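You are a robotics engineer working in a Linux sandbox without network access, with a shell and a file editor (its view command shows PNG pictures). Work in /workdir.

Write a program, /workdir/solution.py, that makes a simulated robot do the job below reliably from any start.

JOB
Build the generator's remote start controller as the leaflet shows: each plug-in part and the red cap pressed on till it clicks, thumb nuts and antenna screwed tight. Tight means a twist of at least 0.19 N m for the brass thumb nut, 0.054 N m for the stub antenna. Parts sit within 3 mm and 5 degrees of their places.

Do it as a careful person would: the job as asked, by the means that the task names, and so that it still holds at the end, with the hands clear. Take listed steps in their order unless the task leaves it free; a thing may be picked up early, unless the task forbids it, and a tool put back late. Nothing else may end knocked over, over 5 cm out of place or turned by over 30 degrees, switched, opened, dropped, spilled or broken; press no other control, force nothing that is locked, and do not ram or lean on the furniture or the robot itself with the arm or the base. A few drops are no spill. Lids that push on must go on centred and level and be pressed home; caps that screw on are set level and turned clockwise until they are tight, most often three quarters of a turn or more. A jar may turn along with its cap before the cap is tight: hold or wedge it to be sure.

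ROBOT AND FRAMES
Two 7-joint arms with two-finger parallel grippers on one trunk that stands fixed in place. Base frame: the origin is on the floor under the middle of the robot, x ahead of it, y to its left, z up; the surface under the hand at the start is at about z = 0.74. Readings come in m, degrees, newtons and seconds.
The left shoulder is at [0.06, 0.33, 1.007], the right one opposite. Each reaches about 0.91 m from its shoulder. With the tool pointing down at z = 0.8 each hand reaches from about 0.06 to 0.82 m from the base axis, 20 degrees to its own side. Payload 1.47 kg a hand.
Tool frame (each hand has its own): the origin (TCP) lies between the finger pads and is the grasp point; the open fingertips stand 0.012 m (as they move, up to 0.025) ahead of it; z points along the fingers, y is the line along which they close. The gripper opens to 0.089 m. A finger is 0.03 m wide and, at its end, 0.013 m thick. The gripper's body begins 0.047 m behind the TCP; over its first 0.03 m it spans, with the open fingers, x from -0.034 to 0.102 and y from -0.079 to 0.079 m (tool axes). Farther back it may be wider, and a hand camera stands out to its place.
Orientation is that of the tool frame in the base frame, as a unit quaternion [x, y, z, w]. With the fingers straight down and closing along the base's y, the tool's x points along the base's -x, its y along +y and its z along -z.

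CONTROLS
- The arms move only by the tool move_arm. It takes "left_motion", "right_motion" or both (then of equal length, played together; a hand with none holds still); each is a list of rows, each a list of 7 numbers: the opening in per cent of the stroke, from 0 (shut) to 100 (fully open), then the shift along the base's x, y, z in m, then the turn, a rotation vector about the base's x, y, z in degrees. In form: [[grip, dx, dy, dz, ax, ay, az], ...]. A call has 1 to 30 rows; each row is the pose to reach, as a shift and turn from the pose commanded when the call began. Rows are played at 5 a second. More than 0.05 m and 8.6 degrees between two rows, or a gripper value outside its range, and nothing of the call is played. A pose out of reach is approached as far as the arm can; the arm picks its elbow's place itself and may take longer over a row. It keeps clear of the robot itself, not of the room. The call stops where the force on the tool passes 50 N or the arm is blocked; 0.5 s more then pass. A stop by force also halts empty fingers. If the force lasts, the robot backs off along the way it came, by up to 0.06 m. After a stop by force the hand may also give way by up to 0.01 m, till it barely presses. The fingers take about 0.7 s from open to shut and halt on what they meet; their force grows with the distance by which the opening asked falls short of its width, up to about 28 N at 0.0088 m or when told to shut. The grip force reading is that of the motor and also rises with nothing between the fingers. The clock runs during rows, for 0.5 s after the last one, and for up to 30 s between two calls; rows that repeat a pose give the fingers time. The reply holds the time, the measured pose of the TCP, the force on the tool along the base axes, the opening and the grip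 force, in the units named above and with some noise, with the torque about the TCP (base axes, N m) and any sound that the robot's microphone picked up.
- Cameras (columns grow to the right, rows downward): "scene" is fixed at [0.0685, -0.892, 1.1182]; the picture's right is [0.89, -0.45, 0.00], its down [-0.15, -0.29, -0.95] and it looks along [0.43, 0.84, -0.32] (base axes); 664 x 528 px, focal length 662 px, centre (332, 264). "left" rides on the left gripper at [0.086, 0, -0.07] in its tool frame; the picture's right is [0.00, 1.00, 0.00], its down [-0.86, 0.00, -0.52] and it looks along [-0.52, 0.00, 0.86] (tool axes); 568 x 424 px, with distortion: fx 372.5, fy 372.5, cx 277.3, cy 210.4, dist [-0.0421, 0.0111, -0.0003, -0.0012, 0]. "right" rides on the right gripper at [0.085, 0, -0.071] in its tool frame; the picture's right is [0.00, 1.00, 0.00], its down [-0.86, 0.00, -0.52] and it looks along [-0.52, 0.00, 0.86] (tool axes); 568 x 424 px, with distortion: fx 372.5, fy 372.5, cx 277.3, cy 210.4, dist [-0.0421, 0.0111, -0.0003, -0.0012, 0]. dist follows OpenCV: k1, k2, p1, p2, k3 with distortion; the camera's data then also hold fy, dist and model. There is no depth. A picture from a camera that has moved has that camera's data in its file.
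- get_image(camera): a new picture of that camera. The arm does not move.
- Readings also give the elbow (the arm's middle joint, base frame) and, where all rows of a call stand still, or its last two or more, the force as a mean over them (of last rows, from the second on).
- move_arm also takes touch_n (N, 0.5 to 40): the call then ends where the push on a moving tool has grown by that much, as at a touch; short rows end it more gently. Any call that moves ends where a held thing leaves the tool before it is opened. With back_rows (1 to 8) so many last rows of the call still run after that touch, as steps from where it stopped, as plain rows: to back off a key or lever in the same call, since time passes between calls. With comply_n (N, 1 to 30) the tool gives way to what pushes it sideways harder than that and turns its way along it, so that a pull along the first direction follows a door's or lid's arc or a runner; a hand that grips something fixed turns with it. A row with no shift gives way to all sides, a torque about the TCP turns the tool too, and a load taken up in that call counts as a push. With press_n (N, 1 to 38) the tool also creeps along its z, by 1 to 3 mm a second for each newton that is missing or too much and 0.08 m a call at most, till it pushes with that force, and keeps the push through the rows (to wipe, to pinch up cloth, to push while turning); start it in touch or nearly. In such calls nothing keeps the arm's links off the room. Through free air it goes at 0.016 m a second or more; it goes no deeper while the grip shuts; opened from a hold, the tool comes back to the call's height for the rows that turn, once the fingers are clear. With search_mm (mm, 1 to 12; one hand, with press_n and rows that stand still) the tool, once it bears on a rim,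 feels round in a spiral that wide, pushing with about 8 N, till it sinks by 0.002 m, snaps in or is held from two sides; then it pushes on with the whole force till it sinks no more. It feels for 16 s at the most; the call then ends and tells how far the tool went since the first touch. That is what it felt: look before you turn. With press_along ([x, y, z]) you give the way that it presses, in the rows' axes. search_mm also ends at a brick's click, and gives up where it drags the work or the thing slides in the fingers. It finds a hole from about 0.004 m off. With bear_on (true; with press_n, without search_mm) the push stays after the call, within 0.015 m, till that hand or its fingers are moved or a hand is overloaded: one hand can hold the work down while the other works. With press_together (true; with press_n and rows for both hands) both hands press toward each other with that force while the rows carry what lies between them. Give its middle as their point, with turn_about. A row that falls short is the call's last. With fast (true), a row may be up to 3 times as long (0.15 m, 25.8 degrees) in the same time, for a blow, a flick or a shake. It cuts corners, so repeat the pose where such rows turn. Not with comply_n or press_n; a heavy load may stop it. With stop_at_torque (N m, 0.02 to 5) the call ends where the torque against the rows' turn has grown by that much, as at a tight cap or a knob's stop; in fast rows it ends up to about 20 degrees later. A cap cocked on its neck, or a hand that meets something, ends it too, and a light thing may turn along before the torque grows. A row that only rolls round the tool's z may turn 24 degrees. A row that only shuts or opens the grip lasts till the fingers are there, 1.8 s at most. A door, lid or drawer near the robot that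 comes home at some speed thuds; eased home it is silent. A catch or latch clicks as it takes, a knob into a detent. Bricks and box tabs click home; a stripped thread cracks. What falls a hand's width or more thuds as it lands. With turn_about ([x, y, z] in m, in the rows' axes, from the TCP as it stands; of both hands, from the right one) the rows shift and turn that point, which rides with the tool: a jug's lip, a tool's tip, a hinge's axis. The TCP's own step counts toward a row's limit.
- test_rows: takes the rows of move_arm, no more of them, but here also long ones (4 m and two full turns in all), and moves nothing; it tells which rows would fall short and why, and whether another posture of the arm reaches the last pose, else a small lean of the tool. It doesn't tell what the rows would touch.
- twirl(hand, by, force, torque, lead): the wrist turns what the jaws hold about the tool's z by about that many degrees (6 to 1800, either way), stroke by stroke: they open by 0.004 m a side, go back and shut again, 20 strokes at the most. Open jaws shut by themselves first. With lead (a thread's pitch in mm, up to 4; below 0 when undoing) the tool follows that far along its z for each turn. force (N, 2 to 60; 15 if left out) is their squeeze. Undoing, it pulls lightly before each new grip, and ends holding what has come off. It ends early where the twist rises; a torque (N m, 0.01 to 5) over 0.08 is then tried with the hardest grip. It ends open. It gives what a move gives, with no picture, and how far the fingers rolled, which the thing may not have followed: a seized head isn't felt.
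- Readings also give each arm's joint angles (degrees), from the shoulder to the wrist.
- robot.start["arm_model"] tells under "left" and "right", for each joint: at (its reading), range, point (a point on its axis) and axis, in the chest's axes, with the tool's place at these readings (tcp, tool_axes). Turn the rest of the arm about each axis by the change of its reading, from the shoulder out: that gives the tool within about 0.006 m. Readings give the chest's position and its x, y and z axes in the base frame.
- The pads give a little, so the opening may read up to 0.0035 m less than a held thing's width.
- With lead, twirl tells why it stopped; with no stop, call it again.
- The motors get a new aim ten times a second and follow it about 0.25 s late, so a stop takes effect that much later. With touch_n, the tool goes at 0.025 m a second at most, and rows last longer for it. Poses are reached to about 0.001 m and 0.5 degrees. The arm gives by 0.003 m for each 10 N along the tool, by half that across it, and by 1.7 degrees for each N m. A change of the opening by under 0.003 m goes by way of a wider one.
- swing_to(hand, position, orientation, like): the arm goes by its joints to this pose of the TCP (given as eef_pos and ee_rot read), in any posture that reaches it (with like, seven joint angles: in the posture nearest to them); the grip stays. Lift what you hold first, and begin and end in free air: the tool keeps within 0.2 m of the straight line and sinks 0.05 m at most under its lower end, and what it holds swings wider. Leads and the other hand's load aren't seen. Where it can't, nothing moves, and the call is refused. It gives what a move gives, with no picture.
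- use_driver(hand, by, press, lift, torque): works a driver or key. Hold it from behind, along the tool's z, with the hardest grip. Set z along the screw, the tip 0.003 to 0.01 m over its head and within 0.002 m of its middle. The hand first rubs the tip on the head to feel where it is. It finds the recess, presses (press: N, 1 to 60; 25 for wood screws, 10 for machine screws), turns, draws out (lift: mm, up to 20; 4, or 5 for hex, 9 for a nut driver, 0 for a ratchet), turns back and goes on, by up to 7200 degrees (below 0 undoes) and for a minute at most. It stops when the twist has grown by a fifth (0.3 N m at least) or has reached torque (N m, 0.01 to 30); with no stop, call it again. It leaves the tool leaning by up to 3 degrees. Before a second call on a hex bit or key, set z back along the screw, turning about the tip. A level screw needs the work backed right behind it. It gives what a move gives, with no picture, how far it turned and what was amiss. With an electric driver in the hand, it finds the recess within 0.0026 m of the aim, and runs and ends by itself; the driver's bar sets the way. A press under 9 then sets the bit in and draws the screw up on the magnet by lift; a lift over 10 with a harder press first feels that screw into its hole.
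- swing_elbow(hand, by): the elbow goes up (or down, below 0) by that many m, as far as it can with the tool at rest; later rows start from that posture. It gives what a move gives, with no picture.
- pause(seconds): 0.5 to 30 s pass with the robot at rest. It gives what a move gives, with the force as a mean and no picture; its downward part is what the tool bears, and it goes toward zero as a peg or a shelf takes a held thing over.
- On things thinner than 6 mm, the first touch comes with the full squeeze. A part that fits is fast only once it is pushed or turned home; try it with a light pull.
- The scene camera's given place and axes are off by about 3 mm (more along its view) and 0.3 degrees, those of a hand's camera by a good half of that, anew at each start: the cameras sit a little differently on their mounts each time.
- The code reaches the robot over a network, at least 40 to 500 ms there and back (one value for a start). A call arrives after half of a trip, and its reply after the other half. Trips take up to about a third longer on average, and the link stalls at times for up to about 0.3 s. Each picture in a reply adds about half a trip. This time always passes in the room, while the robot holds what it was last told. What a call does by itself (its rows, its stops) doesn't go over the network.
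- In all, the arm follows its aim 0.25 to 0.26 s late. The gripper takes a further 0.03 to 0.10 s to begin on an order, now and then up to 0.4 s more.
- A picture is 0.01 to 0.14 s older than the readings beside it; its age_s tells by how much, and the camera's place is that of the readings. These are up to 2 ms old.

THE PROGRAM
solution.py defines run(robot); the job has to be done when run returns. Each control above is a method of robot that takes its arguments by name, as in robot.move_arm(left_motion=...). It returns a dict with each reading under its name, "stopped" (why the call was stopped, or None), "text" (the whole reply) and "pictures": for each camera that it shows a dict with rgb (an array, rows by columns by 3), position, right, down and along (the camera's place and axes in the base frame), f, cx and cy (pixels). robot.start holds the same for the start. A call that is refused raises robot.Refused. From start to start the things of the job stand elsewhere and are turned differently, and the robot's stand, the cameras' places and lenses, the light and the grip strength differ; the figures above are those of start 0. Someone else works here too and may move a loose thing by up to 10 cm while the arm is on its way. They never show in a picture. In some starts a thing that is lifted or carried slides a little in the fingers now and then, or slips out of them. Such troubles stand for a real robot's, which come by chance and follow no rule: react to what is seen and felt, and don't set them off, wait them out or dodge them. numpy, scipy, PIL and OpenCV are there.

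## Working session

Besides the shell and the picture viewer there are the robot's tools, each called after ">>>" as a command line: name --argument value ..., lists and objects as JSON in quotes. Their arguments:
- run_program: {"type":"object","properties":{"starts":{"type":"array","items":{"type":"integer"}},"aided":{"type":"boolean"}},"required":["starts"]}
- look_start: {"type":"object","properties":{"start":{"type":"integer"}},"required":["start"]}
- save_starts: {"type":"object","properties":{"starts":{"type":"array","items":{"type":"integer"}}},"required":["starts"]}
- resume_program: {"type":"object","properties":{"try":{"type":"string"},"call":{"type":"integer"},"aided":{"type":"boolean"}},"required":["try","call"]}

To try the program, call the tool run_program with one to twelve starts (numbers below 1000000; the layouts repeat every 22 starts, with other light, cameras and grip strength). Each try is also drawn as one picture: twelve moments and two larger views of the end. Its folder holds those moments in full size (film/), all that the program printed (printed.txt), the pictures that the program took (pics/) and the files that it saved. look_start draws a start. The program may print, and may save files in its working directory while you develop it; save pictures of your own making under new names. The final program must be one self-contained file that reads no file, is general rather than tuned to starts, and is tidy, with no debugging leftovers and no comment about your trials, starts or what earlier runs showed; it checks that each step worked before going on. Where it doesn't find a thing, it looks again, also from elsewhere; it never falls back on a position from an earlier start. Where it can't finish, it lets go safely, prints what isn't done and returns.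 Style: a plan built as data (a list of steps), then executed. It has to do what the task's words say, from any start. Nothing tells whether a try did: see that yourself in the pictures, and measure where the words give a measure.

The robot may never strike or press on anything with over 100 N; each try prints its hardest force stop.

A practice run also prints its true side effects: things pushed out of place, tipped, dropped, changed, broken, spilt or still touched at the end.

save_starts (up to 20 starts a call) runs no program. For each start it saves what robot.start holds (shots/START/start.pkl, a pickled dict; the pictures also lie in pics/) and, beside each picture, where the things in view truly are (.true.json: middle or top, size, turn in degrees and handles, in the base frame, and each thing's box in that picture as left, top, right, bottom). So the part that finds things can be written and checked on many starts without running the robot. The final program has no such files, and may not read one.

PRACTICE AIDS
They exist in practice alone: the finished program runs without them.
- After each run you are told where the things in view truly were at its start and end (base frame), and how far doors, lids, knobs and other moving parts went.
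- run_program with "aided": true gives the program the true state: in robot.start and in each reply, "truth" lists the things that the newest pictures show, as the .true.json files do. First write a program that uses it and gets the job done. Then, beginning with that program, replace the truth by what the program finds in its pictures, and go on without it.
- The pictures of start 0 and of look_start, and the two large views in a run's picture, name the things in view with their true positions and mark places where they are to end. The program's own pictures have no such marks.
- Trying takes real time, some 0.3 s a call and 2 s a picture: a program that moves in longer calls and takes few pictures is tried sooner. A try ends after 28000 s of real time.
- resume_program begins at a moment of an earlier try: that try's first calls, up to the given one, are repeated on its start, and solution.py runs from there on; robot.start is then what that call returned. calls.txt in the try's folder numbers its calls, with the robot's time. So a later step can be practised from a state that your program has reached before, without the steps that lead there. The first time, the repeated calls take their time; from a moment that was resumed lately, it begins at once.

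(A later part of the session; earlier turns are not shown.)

```bash
cd /workdir; cat src/n_job.py
```

```text
# ---------------------------------------------------------------- the job

# The ways in which things go on: the method that puts one on its seat, and the method that makes sure of it there.
SET_ON, PLUG_IN, SCREW_ON = ('lower_on', 'check_place'), ('press_in', 'click_home'), ('thread_on', 'screw_tight')

# tight (N m): the twist that it has to withstand; final (N m): the twist that it is then given; pitch and length (mm) of
# the thread; tips (mm): how far above the seat the fingertips turn it; squeeze (N): how hard they hold it
Thread = collections.namedtuple('Thread', 'tight final pitch length tips squeeze')
NUT_THREAD, ANTENNA_THREAD = Thread(0.2, 0.27, 1.0, 7, 5, 24), Thread(0.06, 0.085, 0.7, 2.2, 55, 15)

# host and seat (mm): where the thing goes; entry (mm): how far above its seat it first meets the host;
# lean (degrees): how far the tool may lean on it
Step = collections.namedtuple('Step', 'way kind host seat entry lean thread', defaults=(0, None))

PLAN = [
    Step(SET_ON, BOARD, BASE, (0, 0, POST_TOP), 19),
    *[Step(SCREW_ON, NUT, BASE, (a * BOARD_STUD, 0, POST_TOP + BOARD_TOP), 17, thread=NUT_THREAD) for a in SIDES],
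    *[Step(PLUG_IN, FUSES[colour], BOARD, (x, 0, SOCKET_TOP), 11.2, 55) for colour, x in FUSE_X.items()],
    *[Step(PLUG_IN, BLOCKS[colour], BOARD, (x, FRONT_Y, SOCKET_TOP), 8, 15) for colour, x in BLOCK_X.items()],
    *[Step(PLUG_IN, MODULES[colour], BOARD, (x, FRONT_Y, SOCKET_TOP), 7.2, 15) for colour, x in MODULE_X.items()],
    *[Step(PLUG_IN, RELAY, BOARD, (x, RELAY_Y, SOCKET_TOP), 8, 15) for x in RELAY_X],
    Step(SET_ON, COVER, BASE, (0, 0, PLATE_TOP), 21, 35),
    *[Step(SCREW_ON, NUT, BASE, (a * EAR_STUD, 0, PLATE_TOP + EAR_TOP), 17, thread=NUT_THREAD) for a in SIDES],
    Step(PLUG_IN, CAP, COVER, (*CAP_STEM, 75), 10, 10),
    Step(SCREW_ON, ANTENNA, COVER, (*ANTENNA_STUD, 72.8), 11, thread=ANTENNA_THREAD),
]


class Missing(Exception):
    """A thing is nowhere to be found."""


class Job(Hands):
    """Carries out the steps of the plan."""
    TRIES = 10
    ROLL = 23  # degrees that the wrist rolls in one row
    HOME = 2.5 * MM  # how near its seat a thing counts as on it

    def seat(self, step):
        return self.the(step.host).T @ shift(*np.multiply(step.seat, MM))

    def check_host(self, step):
        """Measures the board or the cover again before the first thing goes on it: its nuts may have shifted it."""
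        host = self.the(step.host)
        if step.host is not BASE and not host.sure:
            laid = host.T
            if self.refit_level(host, self.close_views(self.nearest_arm(host.centre), host)) < 0.3 or distance(host.T, laid) > 4 * MM:
                host.T = laid
            host.sure = True

    def goals(self, step):
        """The poses in which the thing may be let go."""
        return shift(z=MM * (step.thread.length if step.thread else 2 * step.kind.large)) @ self.seat(step) @ step.kind.symmetries

    def choose(self, kind):
        """The loose thing of a kind that is the easiest to take; it is looked for if none is known."""
        def loose():
            return [thing for thing in self.things if thing.kind is kind and not thing.fitted]

        for stops in (self.SECOND_SWEEP, self.AROUND_BASE, self.SWEEP):
            if not loose():
                self.search_everywhere([stops], 0)
                self.mirages.clear()
            if not loose() and stops is self.AROUND_BASE and not kind.large:
                self.comb_board(kind)
        if not loose():
            raise Missing(f'no {kind.name} was found')
        return min(loose(), key=lambda thing: tilt_of(thing.T) / 100 + distance(thing.T, self.the(BASE).T))

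    def in_the_way(self, step):
        """The loose parts that lie where a step needs room; those of its own kind last."""
        seat = self.seat(step)
        things = [thing for thing in self.neighbours(Thing(step.kind, seat), 0.02) if thing.centre[2] > seat[2, 3] - 0.03]
        return sorted(things, key=lambda thing: thing.kind is step.kind)

    def fetch(self, step):
        """Clears the seat and takes the thing, after laying it better if need be; returns the grip."""
        for _ in range(8):
            blockers = self.in_the_way(step)
            thing = blockers[0] if blockers else self.choose(step.kind)
            self.inspect(thing)
            crowding = self.neighbours(thing, 0.02) if thing.bumps > 1 else []
            if crowding:
                thing.bumps = 0
                self.inspect(crowding[0])
                self.set_aside(crowding[0])
            elif thing.kind is step.kind and len(blockers) < 2:
                grip = self.plan_direct(thing, step)
                if grip:
                    self.take(thing, grip)
                    return grip
                if thing.kind.large:
                    raise Trouble(f'the {thing.name} is out of reach')
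                self.set_aside(thing, self.goals(step), step.lean)
            elif blockers:
                self.set_aside(thing)
        raise Trouble(f'the {step.kind.name} could not be laid so as to be gripped')

    def plan_direct(self, thing, step):
        if any(self.lies_on(other, thing) for other in self.neighbours(thing, 3 * MM)) and not thing.kind.large:
            return None
        grip = direct_grip(self.arms, self.terrain(thing), thing, self.goals(step), step.lean)
        return grip if grip and grip.firmness > FIRM else None

    def aim(self, step, grip):
        """Brings the load just over its seat, measuring it on the way; returns the pose that it is to take."""
        arm = grip.arm
        goal = self.seat(step) @ pose((inv(self.seat(step)) @ grip.goal)[:3, :3])
        clear = 0.065 if step.kind is COVER else max(step.entry * MM + 0.012, 0.025)
        self.bring(arm, goal, clear + 0.012)
        for _ in range(3):
            aimed = shift(z=clear) @ goal
            arm.move(aimed @ inv(arm.hold), speed=0.08, rest=1)
            self.measure_hold(arm)
            if distance(arm.load.T, aimed) < 2.5 * MM and angle_between(arm.load.T, aimed) < 4:
                break
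        arm.settle(shift(z=step.entry * MM + 0.003) @ goal @ inv(arm.hold), speed=0.06, touch_n=8 if step.kind is COVER else None)
        return goal

    def height(self, arm, goal):
        """How far the load is above a pose."""
        self.check_load(arm)
        return arm.load.T[2, 3] - goal[2, 3]

    def start(self, step, grip, depth, force):
        """Lowers the load into or over what takes it, feeling about if need be, till it is within `depth` of its seat."""
        arm, arm.clicked = grip.arm, False
        leeway = (3.3 if step.kind is NUT else 4.5) * MM
        for _ in range(3):
            goal = self.aim(step, grip)
            arm.move(shift(z=-0.003) @ goal @ inv(arm.hold), speed=0.015, touch_n=3.5)
            if (self.height(arm, goal) > depth or step.way is PLUG_IN) and not arm.clicked:
                arm.press(force, (0, 0), search_mm=4)
            if step.kind.large and self.height(arm, goal) > depth:
                arm.press(force, 1.5 * np.sin(np.linspace(0, 2 * math.pi, 20)))
            if self.height(arm, goal) <= depth and level_distance(arm.load.T, goal) < leeway or arm.clicked:
                return SimpleNamespace(thing=arm.load, arm=arm, goal=goal, width=arm.gap, turned=0, doubtful=False)
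            self.withdraw(arm)
        raise Trouble(f'the {step.kind.name} did not find its seat')

    def find_rise(self, placed):
        """How far a part stands above its seat, seen from two sides."""
        thing, goal = placed.thing, placed.goal
        fit = locate_seated(thing.shape, goal, [Evidence(view, self.lying(thing)) for view in self.close_views(placed.arm, thing)])
        thing.T = fit.T
        if not plausible(fit) or level_distance(fit.T, goal) > 3.5 * MM or tilt_of(fit.T) > 12:
            raise Misplaced(f'the {thing.name} is not on its seat')
        return fit.T[2, 3] - goal[2, 3]

    def lower_on(self, step, grip):
        """Lowers the board or the cover over its studs."""
        placed = self.start(step, grip, 4.5 * MM, 10)
        self.release(grip.arm, 3 * MM)
        return placed

    def check_place(self, step, placed):
        """Makes sure that the board or the cover lies in its place."""
        thing = placed.thing
        thing.T = placed.goal
        self.inspect(thing)
        if distance(thing.T, placed.goal) > self.HOME or angle_between(thing.T, placed.goal) > 2:
            raise Misplaced(f'the {thing.name} is not in its place')

    def press_in(self, step, grip):
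        """Presses a part into its socket."""
        arm = grip.arm
        for _ in range(3):
            placed = self.start(step, grip, step.entry * MM - self.HOME, 10)
            for force in (16, 24):
                if not arm.clicked:
                    arm.press(force)
            height = self.height(arm, placed.goal)
            if arm.clicked or level_distance(arm.load.T, placed.goal) < 3 * MM and height < step.entry * MM / 2:
                self.release(arm, 2 * MM)
                return placed
            self.withdraw(arm)
        raise Trouble(f'the {step.kind.name} did not go into its socket')

    def click_home(self, step, placed):
        """Makes sure that a part has clicked home; if not, pushes it with the shut fingers."""
        if not placed.arm.clicked:
            self.find_rise(placed)
            self.push(placed.arm, placed.thing)
        if not placed.arm.clicked and self.find_rise(placed) > MM:
            raise (Misplaced if placed.doubtful else Trouble)(f'the {step.kind.name} did not click')
        placed.thing.T = placed.goal

    def push(self, arm, thing):
        """Presses on the top of a part with the shut fingers."""
        top = apply(thing.T, thing.shape.high * Z)
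        tools = np.array([pose(tool_axes(heading(yaw_of(thing.T) + yaw), 0), top + fingertip(0) * Z) for yaw in range(0, 360, 90)])
        room = self.terrain(thing).room(apply(shift(z=-0.01) @ tools, fingers_shape(0).outside), 3, FINE)
        tool = tools[np.argmax(arm.ease(self.terrain(), tools) + room / MM - angle_between(tools, arm.tool) / 360)]
        arm.set_opening(0)
        self.approach(arm, shift(z=0.035) @ tool, tool)
        arm.move(shift(z=-0.004) @ tool, speed=0.02, touch_n=4)
        for force in (22, 35):
            arm.press(force)
            if arm.clicked:
                break
        self.withdraw(arm)
        arm.set_opening(0.05)

    def thread_on(self, step, grip):
        """Sets a nut or the antenna on its stud; the antenna is given two turns to stand by itself."""
        arm, thread = grip.arm, step.thread
        placed = self.start(step, grip, thread.length * MM + self.HOME, 8)
        if step.kind is ANTENNA:
            placed.turned, _ = arm.twirl(720, thread.final, force=thread.squeeze, lead=thread.pitch)
        self.release(arm, 2.5 * MM)
        placed.thing.T = shift(z=thread.length * MM) @ placed.goal
        return placed

    def screw_tight(self, step, placed):
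        """Turns a nut or the antenna down its stud till it is tight; looks at it if that comes too soon or not at all."""
        arm, thing, thread = placed.arm, placed.thing, step.thread
        if placed.doubtful and self.find_rise(placed) > thread.length * MM + 2 * self.HOME:
            raise Misplaced(f'the {thing.name} is not on its thread')
        tool, span = self.longest_roll(placed, thread.tips * MM)
        midway = nudge(tool, spins(-span / 2))
        arm.set_opening(placed.width + 5 * MM)
        self.approach(arm, shift(z=self.HOVER) @ midway, midway)
        try:
            arm.settle(shift(z=thing.shape.high[2] + (thread.length + 4 - thread.tips) * MM) @ midway)
            if not arm.feel_to(midway):
                raise Trouble(f'the fingers met something on their way down to the {thing.name}')
            tight = self.run_down(placed, thread, tool, span)
        finally:
            arm.set_opening(placed.width + 5 * MM)
            self.withdraw(arm)
        if not tight or placed.turned < 0.6 * 360 * thread.length / thread.pitch and self.find_rise(placed) > self.HOME:
            raise Trouble(f'the {thing.name} did not get tight on its seat')
        thing.T = placed.goal

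    def longest_roll(self, placed, tips):
        """The longest clockwise roll around a part that the open fingers have room for: the tool's first pose, and the degrees."""
        arm, terrain, width = placed.arm, self.terrain(placed.thing), round(placed.width / MM)
        first = pose(tool_axes(Y, 0), placed.goal[:3, 3] + (fingertip(placed.width) + tips) * Z)
        yaws = np.arange(150, -151, -2) - arm.side * arm.kinematics.inverse(first[None])[0][0, 6]
        tools = nudge(first, spins(yaws))
        room = terrain.room(apply(tools, finger_sweep(width, 2)), 3, FINE)
        room[terrain.room(apply(tools, palm_outline(width)), 1, (3,)) < 2.9 * MM] = 0
        for margin, least in ((1.9 * MM, 18), (0.9 * MM, 14)):
            spans = np.array([2 * np.argmin(np.r_[room[k:k + 70] > margin, False]) - 2 for k in range(len(room))])
            best = np.argmax(spans - angle_between(tools, arm.tool) / 60)
            if spans[best] >= least:
                span = min(spans[best], self.ROLL * round(spans[best] / self.ROLL))
                return nudge(tools[best], spins((span - spans[best]) / 2)), span
        raise Trouble(f'there is no room to turn the {placed.thing.name}')

    def run_down(self, placed, thread, tool, span):
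        """Turns a part in strokes of `span` degrees from the tool's pose; tells whether it got tight."""
        arm, expected = placed.arm, 360 * thread.length / thread.pitch
        arm.set_opening(placed.width - 5 * MM)
        if arm.gap < placed.width - 3.5 * MM:
            raise Trouble(f'the {placed.thing.name} is not between the fingers')
        if span > 100:
            return any(self.twist(placed, thread, tool, 720, lead=thread.pitch) for _ in range(4 + round(expected / 720)))
        rolls = np.linspace(0, -span, 1 + math.ceil(span / self.ROLL))
        angles = np.r_[rolls, rolls[-1], rolls[::-1]]
        openings = placed.width + np.where(np.arange(len(angles)) <= len(rolls), -4 * MM, 4.5 * MM)
        repeats, due = 30 // len(angles), True
        for _ in range(round((expected + 1500) / span / repeats)):
            if due and self.twist(placed, thread, tool, min(span, 42)):
                return True
            arm.opening = openings[-1]
            arm.move(tool)
            arm.play(spins(np.tile(angles, repeats)), np.tile(openings, repeats), stop_at_torque=0.1)
            placed.turned += span * repeats / (2 if arm.stopped else 1)
            due = arm.stopped or placed.turned > expected + 360
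        return False

    def twist(self, placed, thread, tool, degrees, **options):
        """Turns a part; tells whether it withstands the twist that counts as tight, and if so gives it the final one."""
        for _ in range(3):
            rolled, withstood = self.twirl_from(placed, tool, degrees, thread.tight, force=thread.squeeze, **options)
            if not withstood:
                return False
            if rolled <= 6:
                break
        for _ in range(2):
            self.twirl_from(placed, tool, min(degrees, 36), thread.final, force=thread.squeeze, **options)
        return True

    def twirl_from(self, placed, tool, degrees, torque, **options):
        """Turns a part from the tool's pose, which is centred on it meanwhile."""
        arm = placed.arm
        arm.set_opening(placed.width + 4.5 * MM)
        arm.move(tool)
        rolled, withstood = arm.twirl(degrees, torque, **options)
        if arm.gap < placed.width - 3.5 * MM:
            raise Trouble(f'the {placed.thing.name} has left the fingers')
        closing = arm.tool[:3, 1]
        tool[:3, 3] += closing * (closing @ (arm.tool[:3, 3] - tool[:3, 3]))
        placed.turned += rolled
        return rolled, withstood

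    def recover(self, trouble):
        """Gets the hands empty and clear after some trouble, and looks for what has gone missing."""
        lost = trouble.thing if isinstance(trouble, Lost) else None
        if lost:
            self.give_up(lost)
        for arm in self.arms:
            if arm.tool[2, 3] < self.table + 0.2:
                self.withdraw(arm)
            if arm.load:
                self.check_load(arm)
                self.put_down(arm, arm.source)
        if lost:
            self.search_around(np.r_[lost.centre[:2], self.table])

    def finish(self):
        """Leaves the hands empty and clear."""
        with contextlib.suppress(Trouble, ValueError):
            self.recover(None)
        for arm in self.arms:
            try:
                if arm.load:
                    arm.move_by((self.table - arm.tool[2, 3]) * Z, speed=0.02, touch_n=3)
                    self.release(arm, 5 * MM)
                self.park(arm)
            except Trouble as trouble:
                print(f'The {arm.name} arm is not parked: {trouble}')

    def carry_out(self, step):
        """Does one step, and tries again after any trouble."""
        put, secure = (getattr(self, name) for name in step.way)
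        trouble = placed = None
        for arm in self.arms:
            arm.tried = []
        for _ in range(self.TRIES):
            try:
                if trouble:
                    self.recover(trouble)
                if not placed:
                    self.check_host(step)
                    placed = put(step, self.fetch(step))
                secure(step, placed)
                placed.thing.fitted = True
                return
            except (Trouble, ValueError) as next_trouble:
                trouble, placed = next_trouble, None if isinstance(next_trouble, Misplaced) else placed
                if placed:
                    placed.doubtful = True
                print(f'{step.kind.name}: {trouble}')
        raise trouble


def run(robot):
    job, left = Job(robot), list(PLAN)
    try:
        job.survey()
        while left:
            job.carry_out(left[0])
            left.pop(0)
    except Exception as trouble:
        print(f'Stopped: {trouble}. Not done: ' + ', '.join(step.kind.name for step in left))
    job.finish()
```

```bash
cd /workdir; cat src/m_hands.py src/h_arm.py
```

```text
# ---------------------------------------------------------------- taking things and putting them down

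class Hands(Eyes):
    """Picks things up and puts them down."""
    HOVER = 45 * MM

    def free_spots(self, thing):
        """For each arm, level places with room around them, each with its worth; the last ones are for both arms."""
        terrain, cover = self.terrain(thing), self.the(COVER)
        points = GRID[::5, ::5].reshape(-1, 3) + self.table * Z
        points = [points[self.on_table(points, 0.075)]]
        if self.the(TRAY):
            points.append(apply(self.the(TRAY).T, MM * np.array([(x, y, TRAY_TOP) for x in (-70, 0, 70) for y in (-39, 39)])))
        if cover and cover.fitted:
            points.append(apply(cover.T, MM * np.array([(x, y, COVER_TOP) for x in (-10, 10) for y in (-50, 50)])))
        points, ring = np.vstack(points), np.array([heading(a) for a in range(0, 360, 30)])
        rises = [terrain.height(points[:, None] + radius * ring, 22).max(1) - points[:, 2] for radius in (0.012, 0.035, 0.06, 0.085)]
        room = -0.3 * sum(rise > 3 * MM for rise in rises) - 0.5 * (rises[1] > 0.5 * MM)
        room -= np.abs(points[:, 2] - self.table - TRAY_TOP * MM) < MM
        room[rises[0] > 0.5 * MM] = -np.inf
        room -= sum(np.linalg.norm(points - stay, axis=1) < 0.05 for stay in thing.stays[:-1])

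        def best(merits, worths, count):
            found = []
            while len(found) < count and np.isfinite(merits.max()):
                found.append((points[merits.argmax()], worths[merits.argmax()]))
                merits = np.where(np.linalg.norm(points - found[-1][0], axis=1) < 0.07, -np.inf, merits)
            return found

        outs = {arm: points[:, :2] - arm.kinematics.shoulder[:2] for arm in self.arms}
        reaches = {arm: np.linalg.norm(out, axis=1) for arm, out in outs.items()}
        shared, spots = best(0.04 * room - np.maximum(*reaches.values()), room - 0.3, 2), {}
        for arm, out in outs.items():
            worths = room - 5 * np.maximum(np.abs(reaches[arm] - 0.45) - 0.05, 0) - 0.5 * np.abs(np.arctan2(out[:, 1], out[:, 0]))
            spots[arm] = best(worths, worths, 3) + shared
        return spots

    def plan_staging(self, thing, goals, most_lean):
        """The safest grip for laying a part on a free spot, or None."""
        plan = functools.partial(staging_grip, self.arms, self.terrain(thing), thing, self.free_spots(thing), goals, most_lean)
        grip = plan()
        for gap in (4, 9) if tilt_of(thing.T) > 135 else ():
            if safety(grip) < 1.75:
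                grip = max(grip, plan(gap=gap * MM), key=safety)
        if not grip or not thing.laid_out and safety(grip) < SAFE:
            grip = max(grip, plan(rough=True), key=safety)
        return grip

    def plan_sliding(self, thing):
        """A pinch for sliding a part out of a tight place on the table, or None."""
        flat = apply(thing.T, thing.shape.corners)[:, 2].min() < self.table + 1.5 * MM
        if flat and not thing.laid_out and thing.slides < 3:
            return sliding_grip(self.arms, self.terrain(thing), thing, self.on_table)
        return None

    def lies_on(self, other, thing):
        points = apply(thing.T, thing.shape.outside[::2])
        return other.centre[2] > thing.centre[2] + 3 * MM and np.mean(Terrain(0.0, [other]).height(points) > points[:, 2]) > 0.08

    def set_aside(self, thing, goals=(), most_lean=0, depth=2):
        """Lays a part that has been measured on a free spot, or else the part that is in its way."""
        covered = [other for other in self.neighbours(thing, 3 * MM) if self.lies_on(other, thing)]
        grip = None if covered and depth else self.plan_staging(thing, goals, most_lean)
        pinch = None if covered or safety(grip) >= SAFE else self.plan_sliding(thing)
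        in_the_way = covered or self.neighbours(thing, 0.025)
        if pinch:
            self.slide(thing, pinch)
        elif grip:
            self.take(thing, grip)
            self.put_down(grip.arm, grip.goal)
            thing.stays.append(thing.centre)
        elif in_the_way and depth:
            self.inspect(in_the_way[0])
            self.set_aside(in_the_way[0], depth=depth - 1)
        else:
            raise Trouble(f'the {thing.name} cannot be gripped where it lies')

    def close_on(self, thing, grip):
        """Closes the fingers on a thing."""
        arm, tool = grip.arm, grip.start @ grip.pose
        out = unit(Z - tool[2, 1] * tool[:3, 1])
        rise = apply(thing.T, thing.shape.corners)[:, 2].max() - apply(tool, finger_sweep(round(grip.width / MM), 2))[:, 2].min()
        near = shift(*min(rise + 4 * MM, 20 * MM) * out) @ tool
        arm.tried += [tool, grip.goal @ grip.pose]
        if abs(arm.opening - grip.width - 2 * grip.slack) > MM:
            arm.set_opening(grip.width + 2 * grip.slack)
        self.approach(arm, shift(z=max(0.025, rise - 0.012)) @ near, tool)
        if not self.still_there(thing, arm.picture()):
            raise Lost(thing)
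        arm.settle(near, touch_n=6 if rise > 0.03 else None)
        if not arm.feel_to(tool):
            thing.bumps += 1
            raise Trouble(f'the fingers met something on their way down to the {thing.name}')
        arm.set_opening(0)
        arm.grasp = arm.gap

    def slide(self, thing, grip):
        """Pinches a part and slides it along the table."""
        arm = grip.arm
        self.close_on(thing, grip)
        thing.slides += 1
        arm.move(grip.goal @ grip.pose, speed=0.025, touch_n=12)
        thing.T = shift(z=-MM) @ arm.tool @ inv(grip.pose)
        arm.set_opening(max(arm.gap, grip.width) + 4 * MM)
        self.withdraw(arm)

    def take(self, thing, grip):
        """Grips a thing and lifts it."""
        arm, tool = grip.arm, grip.start @ grip.pose
        self.close_on(thing, grip)
        if not -6 * MM < arm.grasp - grip.width < 3 * MM or arm.grasp < 3 * MM:
            arm.set_opening(grip.width + 2 * grip.slack)
            raise Lost(thing) if arm.grasp < 3 * MM else Trouble(f'the fingers did not close on the {thing.name} as they should')
        arm.load, arm.hold, arm.source = thing, inv(grip.pose), grip.start
        arm.hold[:3, 3] += (inv(arm.tool) @ tool)[:3, 3] * (1, 0, 1)
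        arm.move_by((self.LOWEST + 2 * MM) * Z, touch_n=15)
        self.check_load(arm)
        if arm.stopped:
            self.release(arm, grip.slack)
            raise Trouble(f'the {thing.name} did not come free')

    def check_load(self, arm):
        """Makes sure that the fingers still hold their load."""
        thing = arm.load
        thing.T = arm.tool @ arm.hold
        if arm.gap < 3 * MM:
            arm.load = None
            raise Lost(thing)

    def bring(self, arm, goal, above):
        """Carries the load to some height above a pose."""
        try:
            self.approach(arm, shift(z=above) @ goal @ inv(arm.hold), goal @ inv(arm.hold))
        finally:
            self.check_load(arm)

    def put_down(self, arm, goal):
        """Lowers the load till it bears, and lets go."""
        self.bring(arm, goal, 0.035)
        self.measure_hold(arm)
        arm.move(shift(z=-0.005) @ goal @ inv(arm.hold), speed=0.012, touch_n=2)
        self.check_load(arm)
        self.release(arm, 3 * MM)

    def shed(self, arm):
        """Sets a part that has slipped out of its hold on a free spot, with the fingers wide open."""
        spot = self.free_spots(arm.load)[arm][0][0]
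        tool = pose(tool_axes(Y, 0), spot + (fingertip(arm.gap) + 2 * MM) * Z)
        self.approach(arm, shift(z=0.06) @ tool, tool)
        arm.move(tool, speed=0.012, touch_n=2)
        self.release(arm, 15 * MM)

    def release(self, arm, slack):
        """Lets go of the load and lifts the fingers off it."""
        thing = arm.load
        thing.T, arm.load = arm.tool @ arm.hold, None
        arm.set_opening(min(arm.gap + 2 * slack, STROKE))
        self.withdraw(arm)

    def withdraw(self, arm):
        arm.move_by(self.HOVER * Z, speed=0.1)

    def measure_hold(self, arm):
        """Looks where the load sits between the fingers."""
        view, thing = arm.picture(), arm.load
        self.check_load(arm)
        upward = thing.T[:3, :3] @ arm.source[2, :3]
        evidence = Evidence(view, self.lying(), in_hand=True)
        fit = locate_held(thing.shape, thing.T, evidence, arm.tool[:3, 1], upward)
        if not thing.kind.large and (abs(arm.gap - arm.grasp) > 4 * MM or fit.odds < -1.2 and fit.support < 0.1):
            self.shed(arm)
            raise Lost(thing)
        if thing.kind is COVER:  # its clear walls tell no more than how far it has slid down
            thing.T = shift(z=fit.T[2, 3] - thing.T[2, 3]) @ thing.T
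        else:
            thing.T = fit.T if thing.kind.large else temper(thing.shape, thing.T, fit, evidence)
        arm.hold = inv(arm.tool) @ thing.T

# ---------------------------------------------------------------- an arm

STROKE = 88.9 * MM


class Trouble(Exception):
    """Something did not go as planned."""


class Refusal(Trouble):
    """The robot would not carry out a call."""


class Arm:
    """One arm with its gripper and camera."""
    SPLAY = 0.085 * MM  # how far the tool gives way outward for each newton with which it pushes down

    def __init__(self, robot, name):
        start = robot.start
        self.robot, self.name, self.side = robot, name, 1 if name == 'left' else -1
        self.kinematics = Kinematics(start['arm_model'][name], pose(np.array(start['chest axes']).T, start['chest position']))
        self.camera = Camera()
        self.read(start)
        self.first_view = self.view(start)
        self.mount = inv(self.tool) @ self.first_view.stated
        self.opening = self.gap
        self.load = self.hold = self.source = self.grasp = None
        self.clicked, self.tried = False, []

    def read(self, reply):
        def value(key):
            return np.array(reply[f'{self.name}_{key}'], float)
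        self.tool = pose(Rotation.from_quat(value('ee_rot')).as_matrix(), value('eef_pos'))
        self.joints, self.gap = value('joint angles'), float(value('finger_gap'))
        self.force, self.torque = value('contact_force'), value('torque')
        self.stopped, self.text = reply['stopped'], reply['text']

    def call(self, control, **arguments):
        try:
            reply = getattr(self.robot, control)(**arguments)
        except self.robot.Refused as refusal:
            raise Refusal(f'{control} was refused: {refusal}') from None
        self.clicked |= bool(re.search('heard:.*(snap|click)', reply['text']))
        if control != 'get_image':
            self.read(reply)
        return reply

    def play(self, steps, openings=None, **options):
        """Plays steps (shifts and turns from where the tool stands) as the rows of one call."""
        steps = np.asarray(steps, float)
        grips = np.clip(100 * np.broadcast_to(self.opening if openings is None else openings, len(steps)) / STROKE, 0, 100)
        rows = np.c_[grips, steps[:, :3], np.degrees(steps[:, 3:])].tolist()
        self.call('move_arm', **{f'{self.name}_motion': rows}, **{key: value for key, value in options.items() if value})

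    def move(self, target, speed=0.2, rest=0, **options):
        """Moves the tool straight to a pose, and stays there for `rest` rows."""
        while True:
            step = step_between(self.tool, target)
            count = max(1, math.ceil(np.linalg.norm(step[:3]) / (0.2 * speed)), math.ceil(math.degrees(np.linalg.norm(step[3:])) / 8))
            shares = np.minimum(np.arange(1, count + rest + 1) / count, 1)
            self.play(shares[:30, None] * step, **options)
            if len(shares) <= 30 or self.stopped:
                return

    def follow(self, poses):
        """Takes the tool through some poses, one row for each."""
        for part in np.array_split(poses, math.ceil(len(poses) / 22)):
            self.play([step_between(self.tool, T) for T in part])
            if self.stopped:
                return

    def settle(self, target, speed=0.1, **options):
        """Moves to a pose, and corrects what the arm misses it by."""
        for _ in range(3):
            self.move(target, speed, **options)
            if self.stopped or np.linalg.norm(self.force) > 6 or distance(self.tool, target) < 0.7 * MM and angle_between(self.tool, target) < 0.4:
                return

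    def feel_to(self, target):
        """Moves slowly to a pose; tells whether it got there before it met something."""
        self.move(target, speed=0.025, touch_n=5)
        return not self.stopped or distance(self.tool, target) < 2.5 * MM

    def press(self, force, yaws=(0,) * 5, **options):
        """Pushes the tool straight down with a force while it turns by some angles, then lets the arm relax where it has got to."""
        steps = spins(yaws)
        if not options:
            inward = unit((self.kinematics.shoulder - self.tool[:3, 3])[:2])
            steps[:, :2] = np.outer(1 - 0.6 ** np.arange(1, len(steps) + 1), self.SPLAY * force * inward)
        self.play(steps, press_n=force, press_along=[0, 0, -1], **options)
        with contextlib.suppress(Refusal):
            self.swing(self.tool, self.joints)

    def twirl(self, degrees, torque, **options):
        """Turns what is between the fingers clockwise; tells by how many degrees, and whether the twist rose to the torque."""
        self.call('twirl', hand=self.name, by=int(degrees), torque=torque, **options)
        rolled = re.search(r'rolled: *(-?[\d.]+)', self.text)
        return float(rolled[1]) if rolled else 0.0, 'rose to the torque' in self.text

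    def move_by(self, offset, **options):
        self.move(shift(*offset) @ self.tool, **options)

    def set_opening(self, opening):
        self.opening = opening
        self.play(np.zeros((1, 6)))

    def swing(self, target, joints):
        self.call('swing_to', hand=self.name, position=target[:3, 3].tolist(),
                  orientation=Rotation.from_matrix(target[:3, :3]).as_quat().tolist(), like=joints.tolist())

    def view(self, reply):
        gripper = fingers_shape(round(self.gap / MM)).solids + knuckles(self.gap / MM)
        return View(reply['pictures'][self.name], self.camera, Hull([(solid, self.tool) for solid in gripper]))

    def picture(self):
        reply = self.call('get_image', camera=self.name)
        self.tool = View(reply['pictures'][self.name], self.camera).stated @ inv(self.mount)
        return self.view(reply)

    def looking(self, point, reach, elevation, azimuth):
        """The tool's pose at which the camera looks at a point from `reach` away."""
        along = heading(azimuth) * math.cos(math.radians(elevation)) - Z * math.sin(math.radians(elevation))
        right = heading(azimuth + 90)
        return pose(np.array([right, np.cross(along, right), along]).T, point - reach * along) @ inv(self.mount)

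    def spine(self, joints):
        """Points in each posture: two under the ends of the wrist's motor, and more around the forearm and the wrist."""
        _, points, axes = self.kinematics.forward(joints)
        motor = points[:, None, 5] + 0.11 * np.array(SIDES)[:, None] * axes[:, None, 5] - 0.045 * Z
        shares = np.linspace(0, 1, 9)[:, None]
        spine = np.concatenate([points[:, None, a] * (1 - shares) + points[:, None, b] * shares for a, b in ((3, 4), (4, 6))], 1)
        return np.concatenate([motor, (spine[:, :, None] + 0.05 * np.array([X, -X, Y, -Y, -Z])).reshape(len(joints), -1, 3)], 1)

    def outline(self):
        """Points around the gripper and its load, in the tool's frame."""
        points = gripper_outline(round(self.gap / MM))
        return np.vstack([points, apply(self.hold, self.load.shape.outside[::3])]) if self.load else points

    def room(self, terrain, joints):
        """The clearance of the arm, the gripper and its load in each posture."""
        return terrain.room(np.concatenate([self.spine(joints), apply(self.kinematics.forward(joints)[0], self.outline())], 1))

    def ease(self, terrain, tools):
        """How well the arm reaches each pose and the space above it (0 at best; minus infinity: not at all)."""
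        joints, reached = self.kinematics.inverse(tools)
        above, lifted = self.kinematics.inverse(shift(z=0.06) @ tools, joints, rounds=10)
        low, high = self.kinematics.limits.T
        margin = np.min([np.minimum(q - low, high - q)[:, 1:].min(1) for q in (joints, above)], 0)
        elbow, spine = np.minimum(joints[:, 3], above[:, 3]), self.spine(joints)
        points = np.concatenate([spine[:, 2:], tools[:, None, :3, 3]], 1)
        across = (-self.side * points[..., 1] - np.clip(points[..., 0] - 0.15, 0, 0.3)).max(1)
        clear = reached & lifted & (terrain.room(spine) > 8 * MM) & (across < 0) & (elbow > 45)
        return np.where(clear, np.minimum(margin - 25, 0) / 25 + np.minimum(elbow - 70, 0) / 20, -np.inf)
```

```bash
cd /workdir; cat src/a_geom.py src/e_kinds.py; sed -n 1,30p src/d_view.py
```

```text
import collections
import contextlib
import functools
import itertools
import math
import re
from types import SimpleNamespace

import cv2
import numpy as np
from scipy import ndimage
from scipy.spatial import ConvexHull
from scipy.spatial.transform import Rotation

MM = 1e-3
X, Y, Z = np.eye(3)


# ---------------------------------------------------------------- poses

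def unit(v):
    v = np.asarray(v, float)
    return v / np.maximum(np.linalg.norm(v, axis=-1, keepdims=True), 1e-12)


def rot(axis, degrees):
    return Rotation.from_rotvec(unit(axis) * math.radians(degrees)).as_matrix()


def pose(R=None, p=(0, 0, 0)):
    T = np.eye(4)
    if R is not None:
        T[:3, :3] = R
    T[:3, 3] = p
    return T


def shift(x=0.0, y=0.0, z=0.0):
    return pose(p=(x, y, z))


def turn(axis, degrees):
    return pose(rot(axis, degrees))


def inv(T):
    return np.linalg.inv(T)


def apply(T, points):
    """Points (n x 3, or one) under a pose or under a stack of poses."""
    points = np.asarray(points)
    if points.ndim == 1:
        return T[..., :3, :3] @ points + T[..., :3, 3]
    return points @ np.swapaxes(T[..., :3, :3], -1, -2) + T[..., None, :3, 3]


def rotvec(R):
    return Rotation.from_matrix(R).as_rotvec()


def angle_between(A, B):
    """Degrees between the orientations of two poses."""
    cosine = (np.einsum('...ij,...ij->...', A[..., :3, :3], B[..., :3, :3]) - 1) / 2
    return np.degrees(np.arccos(np.clip(cosine, -1, 1)))


def distance(A, B):
    return np.linalg.norm(A[..., :3, 3] - B[..., :3, 3], axis=-1)


def level_distance(A, B):
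    """The level distance between two poses."""
    return np.linalg.norm(A[:2, 3] - B[:2, 3])


def tilt_of(T):
    """Degrees by which a pose's z leans from the vertical."""
    return np.degrees(np.arccos(np.clip(T[..., 2, 2], -1, 1)))


def yaw_of(T):
    return math.degrees(math.atan2(T[1, 0], T[0, 0]))


def nudge(T, step):
    """A pose shifted by step[:3] and turned about its own origin by step[3:] (outer axes)."""
    step = np.asarray(step, float)
    out = np.array(np.broadcast_to(T, step.shape[:-1] + (4, 4)))
    spin = Rotation.from_rotvec(step[..., 3:].reshape(-1, 3)).as_matrix()
    out[..., :3, :3] = spin.reshape(step.shape[:-1] + (3, 3)) @ out[..., :3, :3]
    out[..., :3, 3] += step[..., :3]
    return out


def spins(degrees):
    """Steps that only turn about the vertical."""
    return np.radians(degrees)[..., None] * np.r_[0, 0, 0, Z]


def step_between(A, B):
    return np.r_[B[:3, 3] - A[:3, 3], rotvec(B[:3, :3] @ A[:3, :3].T)]


def align(a, b):
    """The smallest rotation that takes direction a to direction b."""
    a, b = unit(a), unit(b)
    axis = np.cross(a, b)
    if np.linalg.norm(axis) < 1e-8:
        axis = np.cross(a, X if abs(a[0]) < 0.9 else Y)
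    return rot(axis, math.degrees(math.acos(np.clip(a @ b, -1, 1))))


def heading(degrees):
    return np.array([math.cos(math.radians(degrees)), math.sin(math.radians(degrees)), 0.0])


# ---------------------------------------------------------------- kinds of things

class Kind:
    """A kind of thing.

    key: the material it is spotted by; folds: in how many turns about z it looks the same; level: the height at
    which a large thing is sought; handle: the solid to hold it by, with the fingers above `floor`; side_tilt: the tilt
    at which a top-heavy part is let go, so as to stay on its side."""

    def __init__(self, name, shape, key, folds=1, count=1, level=0, handle=None, floor=-1e3, side_tilt=None):
        self.name, self.shape, self.key, self.count = name, shape, key, count
        self.level, self.handle, self.floor, self.side_tilt = level * MM, handle, floor * MM, side_tilt
        self.large, self.round = shape.radius > 0.06, folds > 2
        self.symmetries = np.array([turn(Z, 360 * k / folds) for k in range(folds)])

    def key_point(self):
        """The middle of what shows of the key material."""
        skin = self.shape.skin
        weights = (skin.materials == self.key) * (np.maximum(skin.areas[:, 2], 0) if self.large else np.linalg.norm(skin.areas, axis=1))
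        return weights @ skin.points / weights.sum()

    def handle_points(self):
        solids = self.shape.bulk if self.handle is None else [self.shape.solids[self.handle]]
        shape = Shape(solids, 4)
        return np.vstack([shape.corners, shape.edges.points[::2], shape.skin.points])

    def weight_point(self):
        return np.average([s.corners.mean(0) for s in self.shape.bulk], 0, [ConvexHull(s.corners).volume for s in self.shape.bulk])

    def footing(self, down):
        """How far inside its points of support it has its weight when it lies with `down` downward."""
        points = (self.shape.corners - self.weight_point) @ align(down, -Z).T
        feet = points[points[:, 2] < points[:, 2].min() + 0.1 * MM, :2]
        return (feet @ np.array([heading(a)[:2] for a in range(0, 360, 5)]).T).max(0).min()

    def stands(self):
        return bool(self.footing(-Z) > 3 * MM)

    def rests(self):
        """The orientations in which it stays put on a level surface, the upright one first."""
        downs = ConvexHull(self.shape.corners).equations[:, :3]
        footings, kept = [self.footing(down) for down in downs], []
        for down, footing in sorted(zip(downs, footings), key=lambda pair: -pair[1]):
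            down = np.round(down) if np.abs(down).max() > 0.9997 else down
            down = np.array([np.hypot(*down[:2]), 0, down[2]]) if self.round else down
            if footing > 0.3 * MM and all((self.symmetries[:, :3, :3] @ known @ down).max() < 0.98 for known in kept):
                kept.append(down)
        return np.array([pose(align(down, -Z)) for down in sorted(kept, key=lambda down: down[2])])


BASE = Kind('base', base_shape(), 'grey', level=15)
TRAY = Kind('tray', tray_shape(), 'wood', level=18)
PEG_BOARD = Kind('peg board', peg_board_shape(), 'wood', level=16)
LEAFLET = Kind('leaflet', leaflet_shape(), 'paper')
BOARD = Kind('circuit board', board_shape(), 'pcb', level=9, handle=1, floor=SOCKET_TOP + 1.5)
COVER = Kind('clear cover', cover_shape(), 'yellow', handle=1, floor=COVER_TOP + 2)
FUSES = {c: Kind(f'{c} blade fuse', fuse_shape(c), c, folds=2) for c in FUSE_X}
BLOCKS = {c: Kind(f'{c} terminal block', block_shape(c), c) for c in BLOCK_X}
MODULES = {c: Kind(f'{c} {use} module', module_shape(c), c) for c, use in (('blue', 'wireless'), ('red', 'timer'))}
RELAY = Kind('cube relay', relay_shape(), 'black', folds=2, count=4)
NUT = Kind('brass thumb nut', nut_shape(), 'brass', folds=24, count=4)
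CAP = Kind('red mushroom cap', cap_shape(), 'red', folds=24, side_tilt=77)
ANTENNA = Kind('stub antenna', antenna_shape(), 'black', folds=24, handle=2, floor=30)
PARTS = [*FUSES.values(), *BLOCKS.values(), *MODULES.values(), RELAY, NUT, CAP, ANTENNA]

# ---------------------------------------------------------------- pictures

class Camera:
    """A hand camera: the correction to its stated place, and its colour cast."""

    def __init__(self):
        self.fix = np.eye(4)
        self.balance = np.ones(3)
        self.materials = self.room = self.rays = None


class View:
    """A picture, with the gripper that stands in it."""

    def __init__(self, picture, camera, gripper=None):
        self.rgb, self.camera = np.ascontiguousarray(picture['rgb']), camera
        axes = np.array([picture['right'], picture['down'], picture['along']], float).T
        self.stated = pose(Rotation.from_matrix(axes).as_matrix(), picture['position'])
        self.f = np.array([picture['f'], picture.get('fy', picture['f'])], np.float32)
        self.centre = np.array([picture['cx'], picture['cy']], np.float32)
        self.dist = [float(d) for d in picture.get('dist', [0] * 5)]
        self.size = np.array(self.rgb.shape[1::-1])
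        self.gripper = gripper or Hull([])

    @property
    def place(self):
        return self.stated @ self.camera.fix

    @property
```

```bash
cd /workdir; sleep 200; cut -c1-260 /tmp/s1 | tail -20; echo ----; cut -c1-260 /tmp/s2 | tail -20; pgrep -af sim.py | wc -l
```

```text
----
4
```

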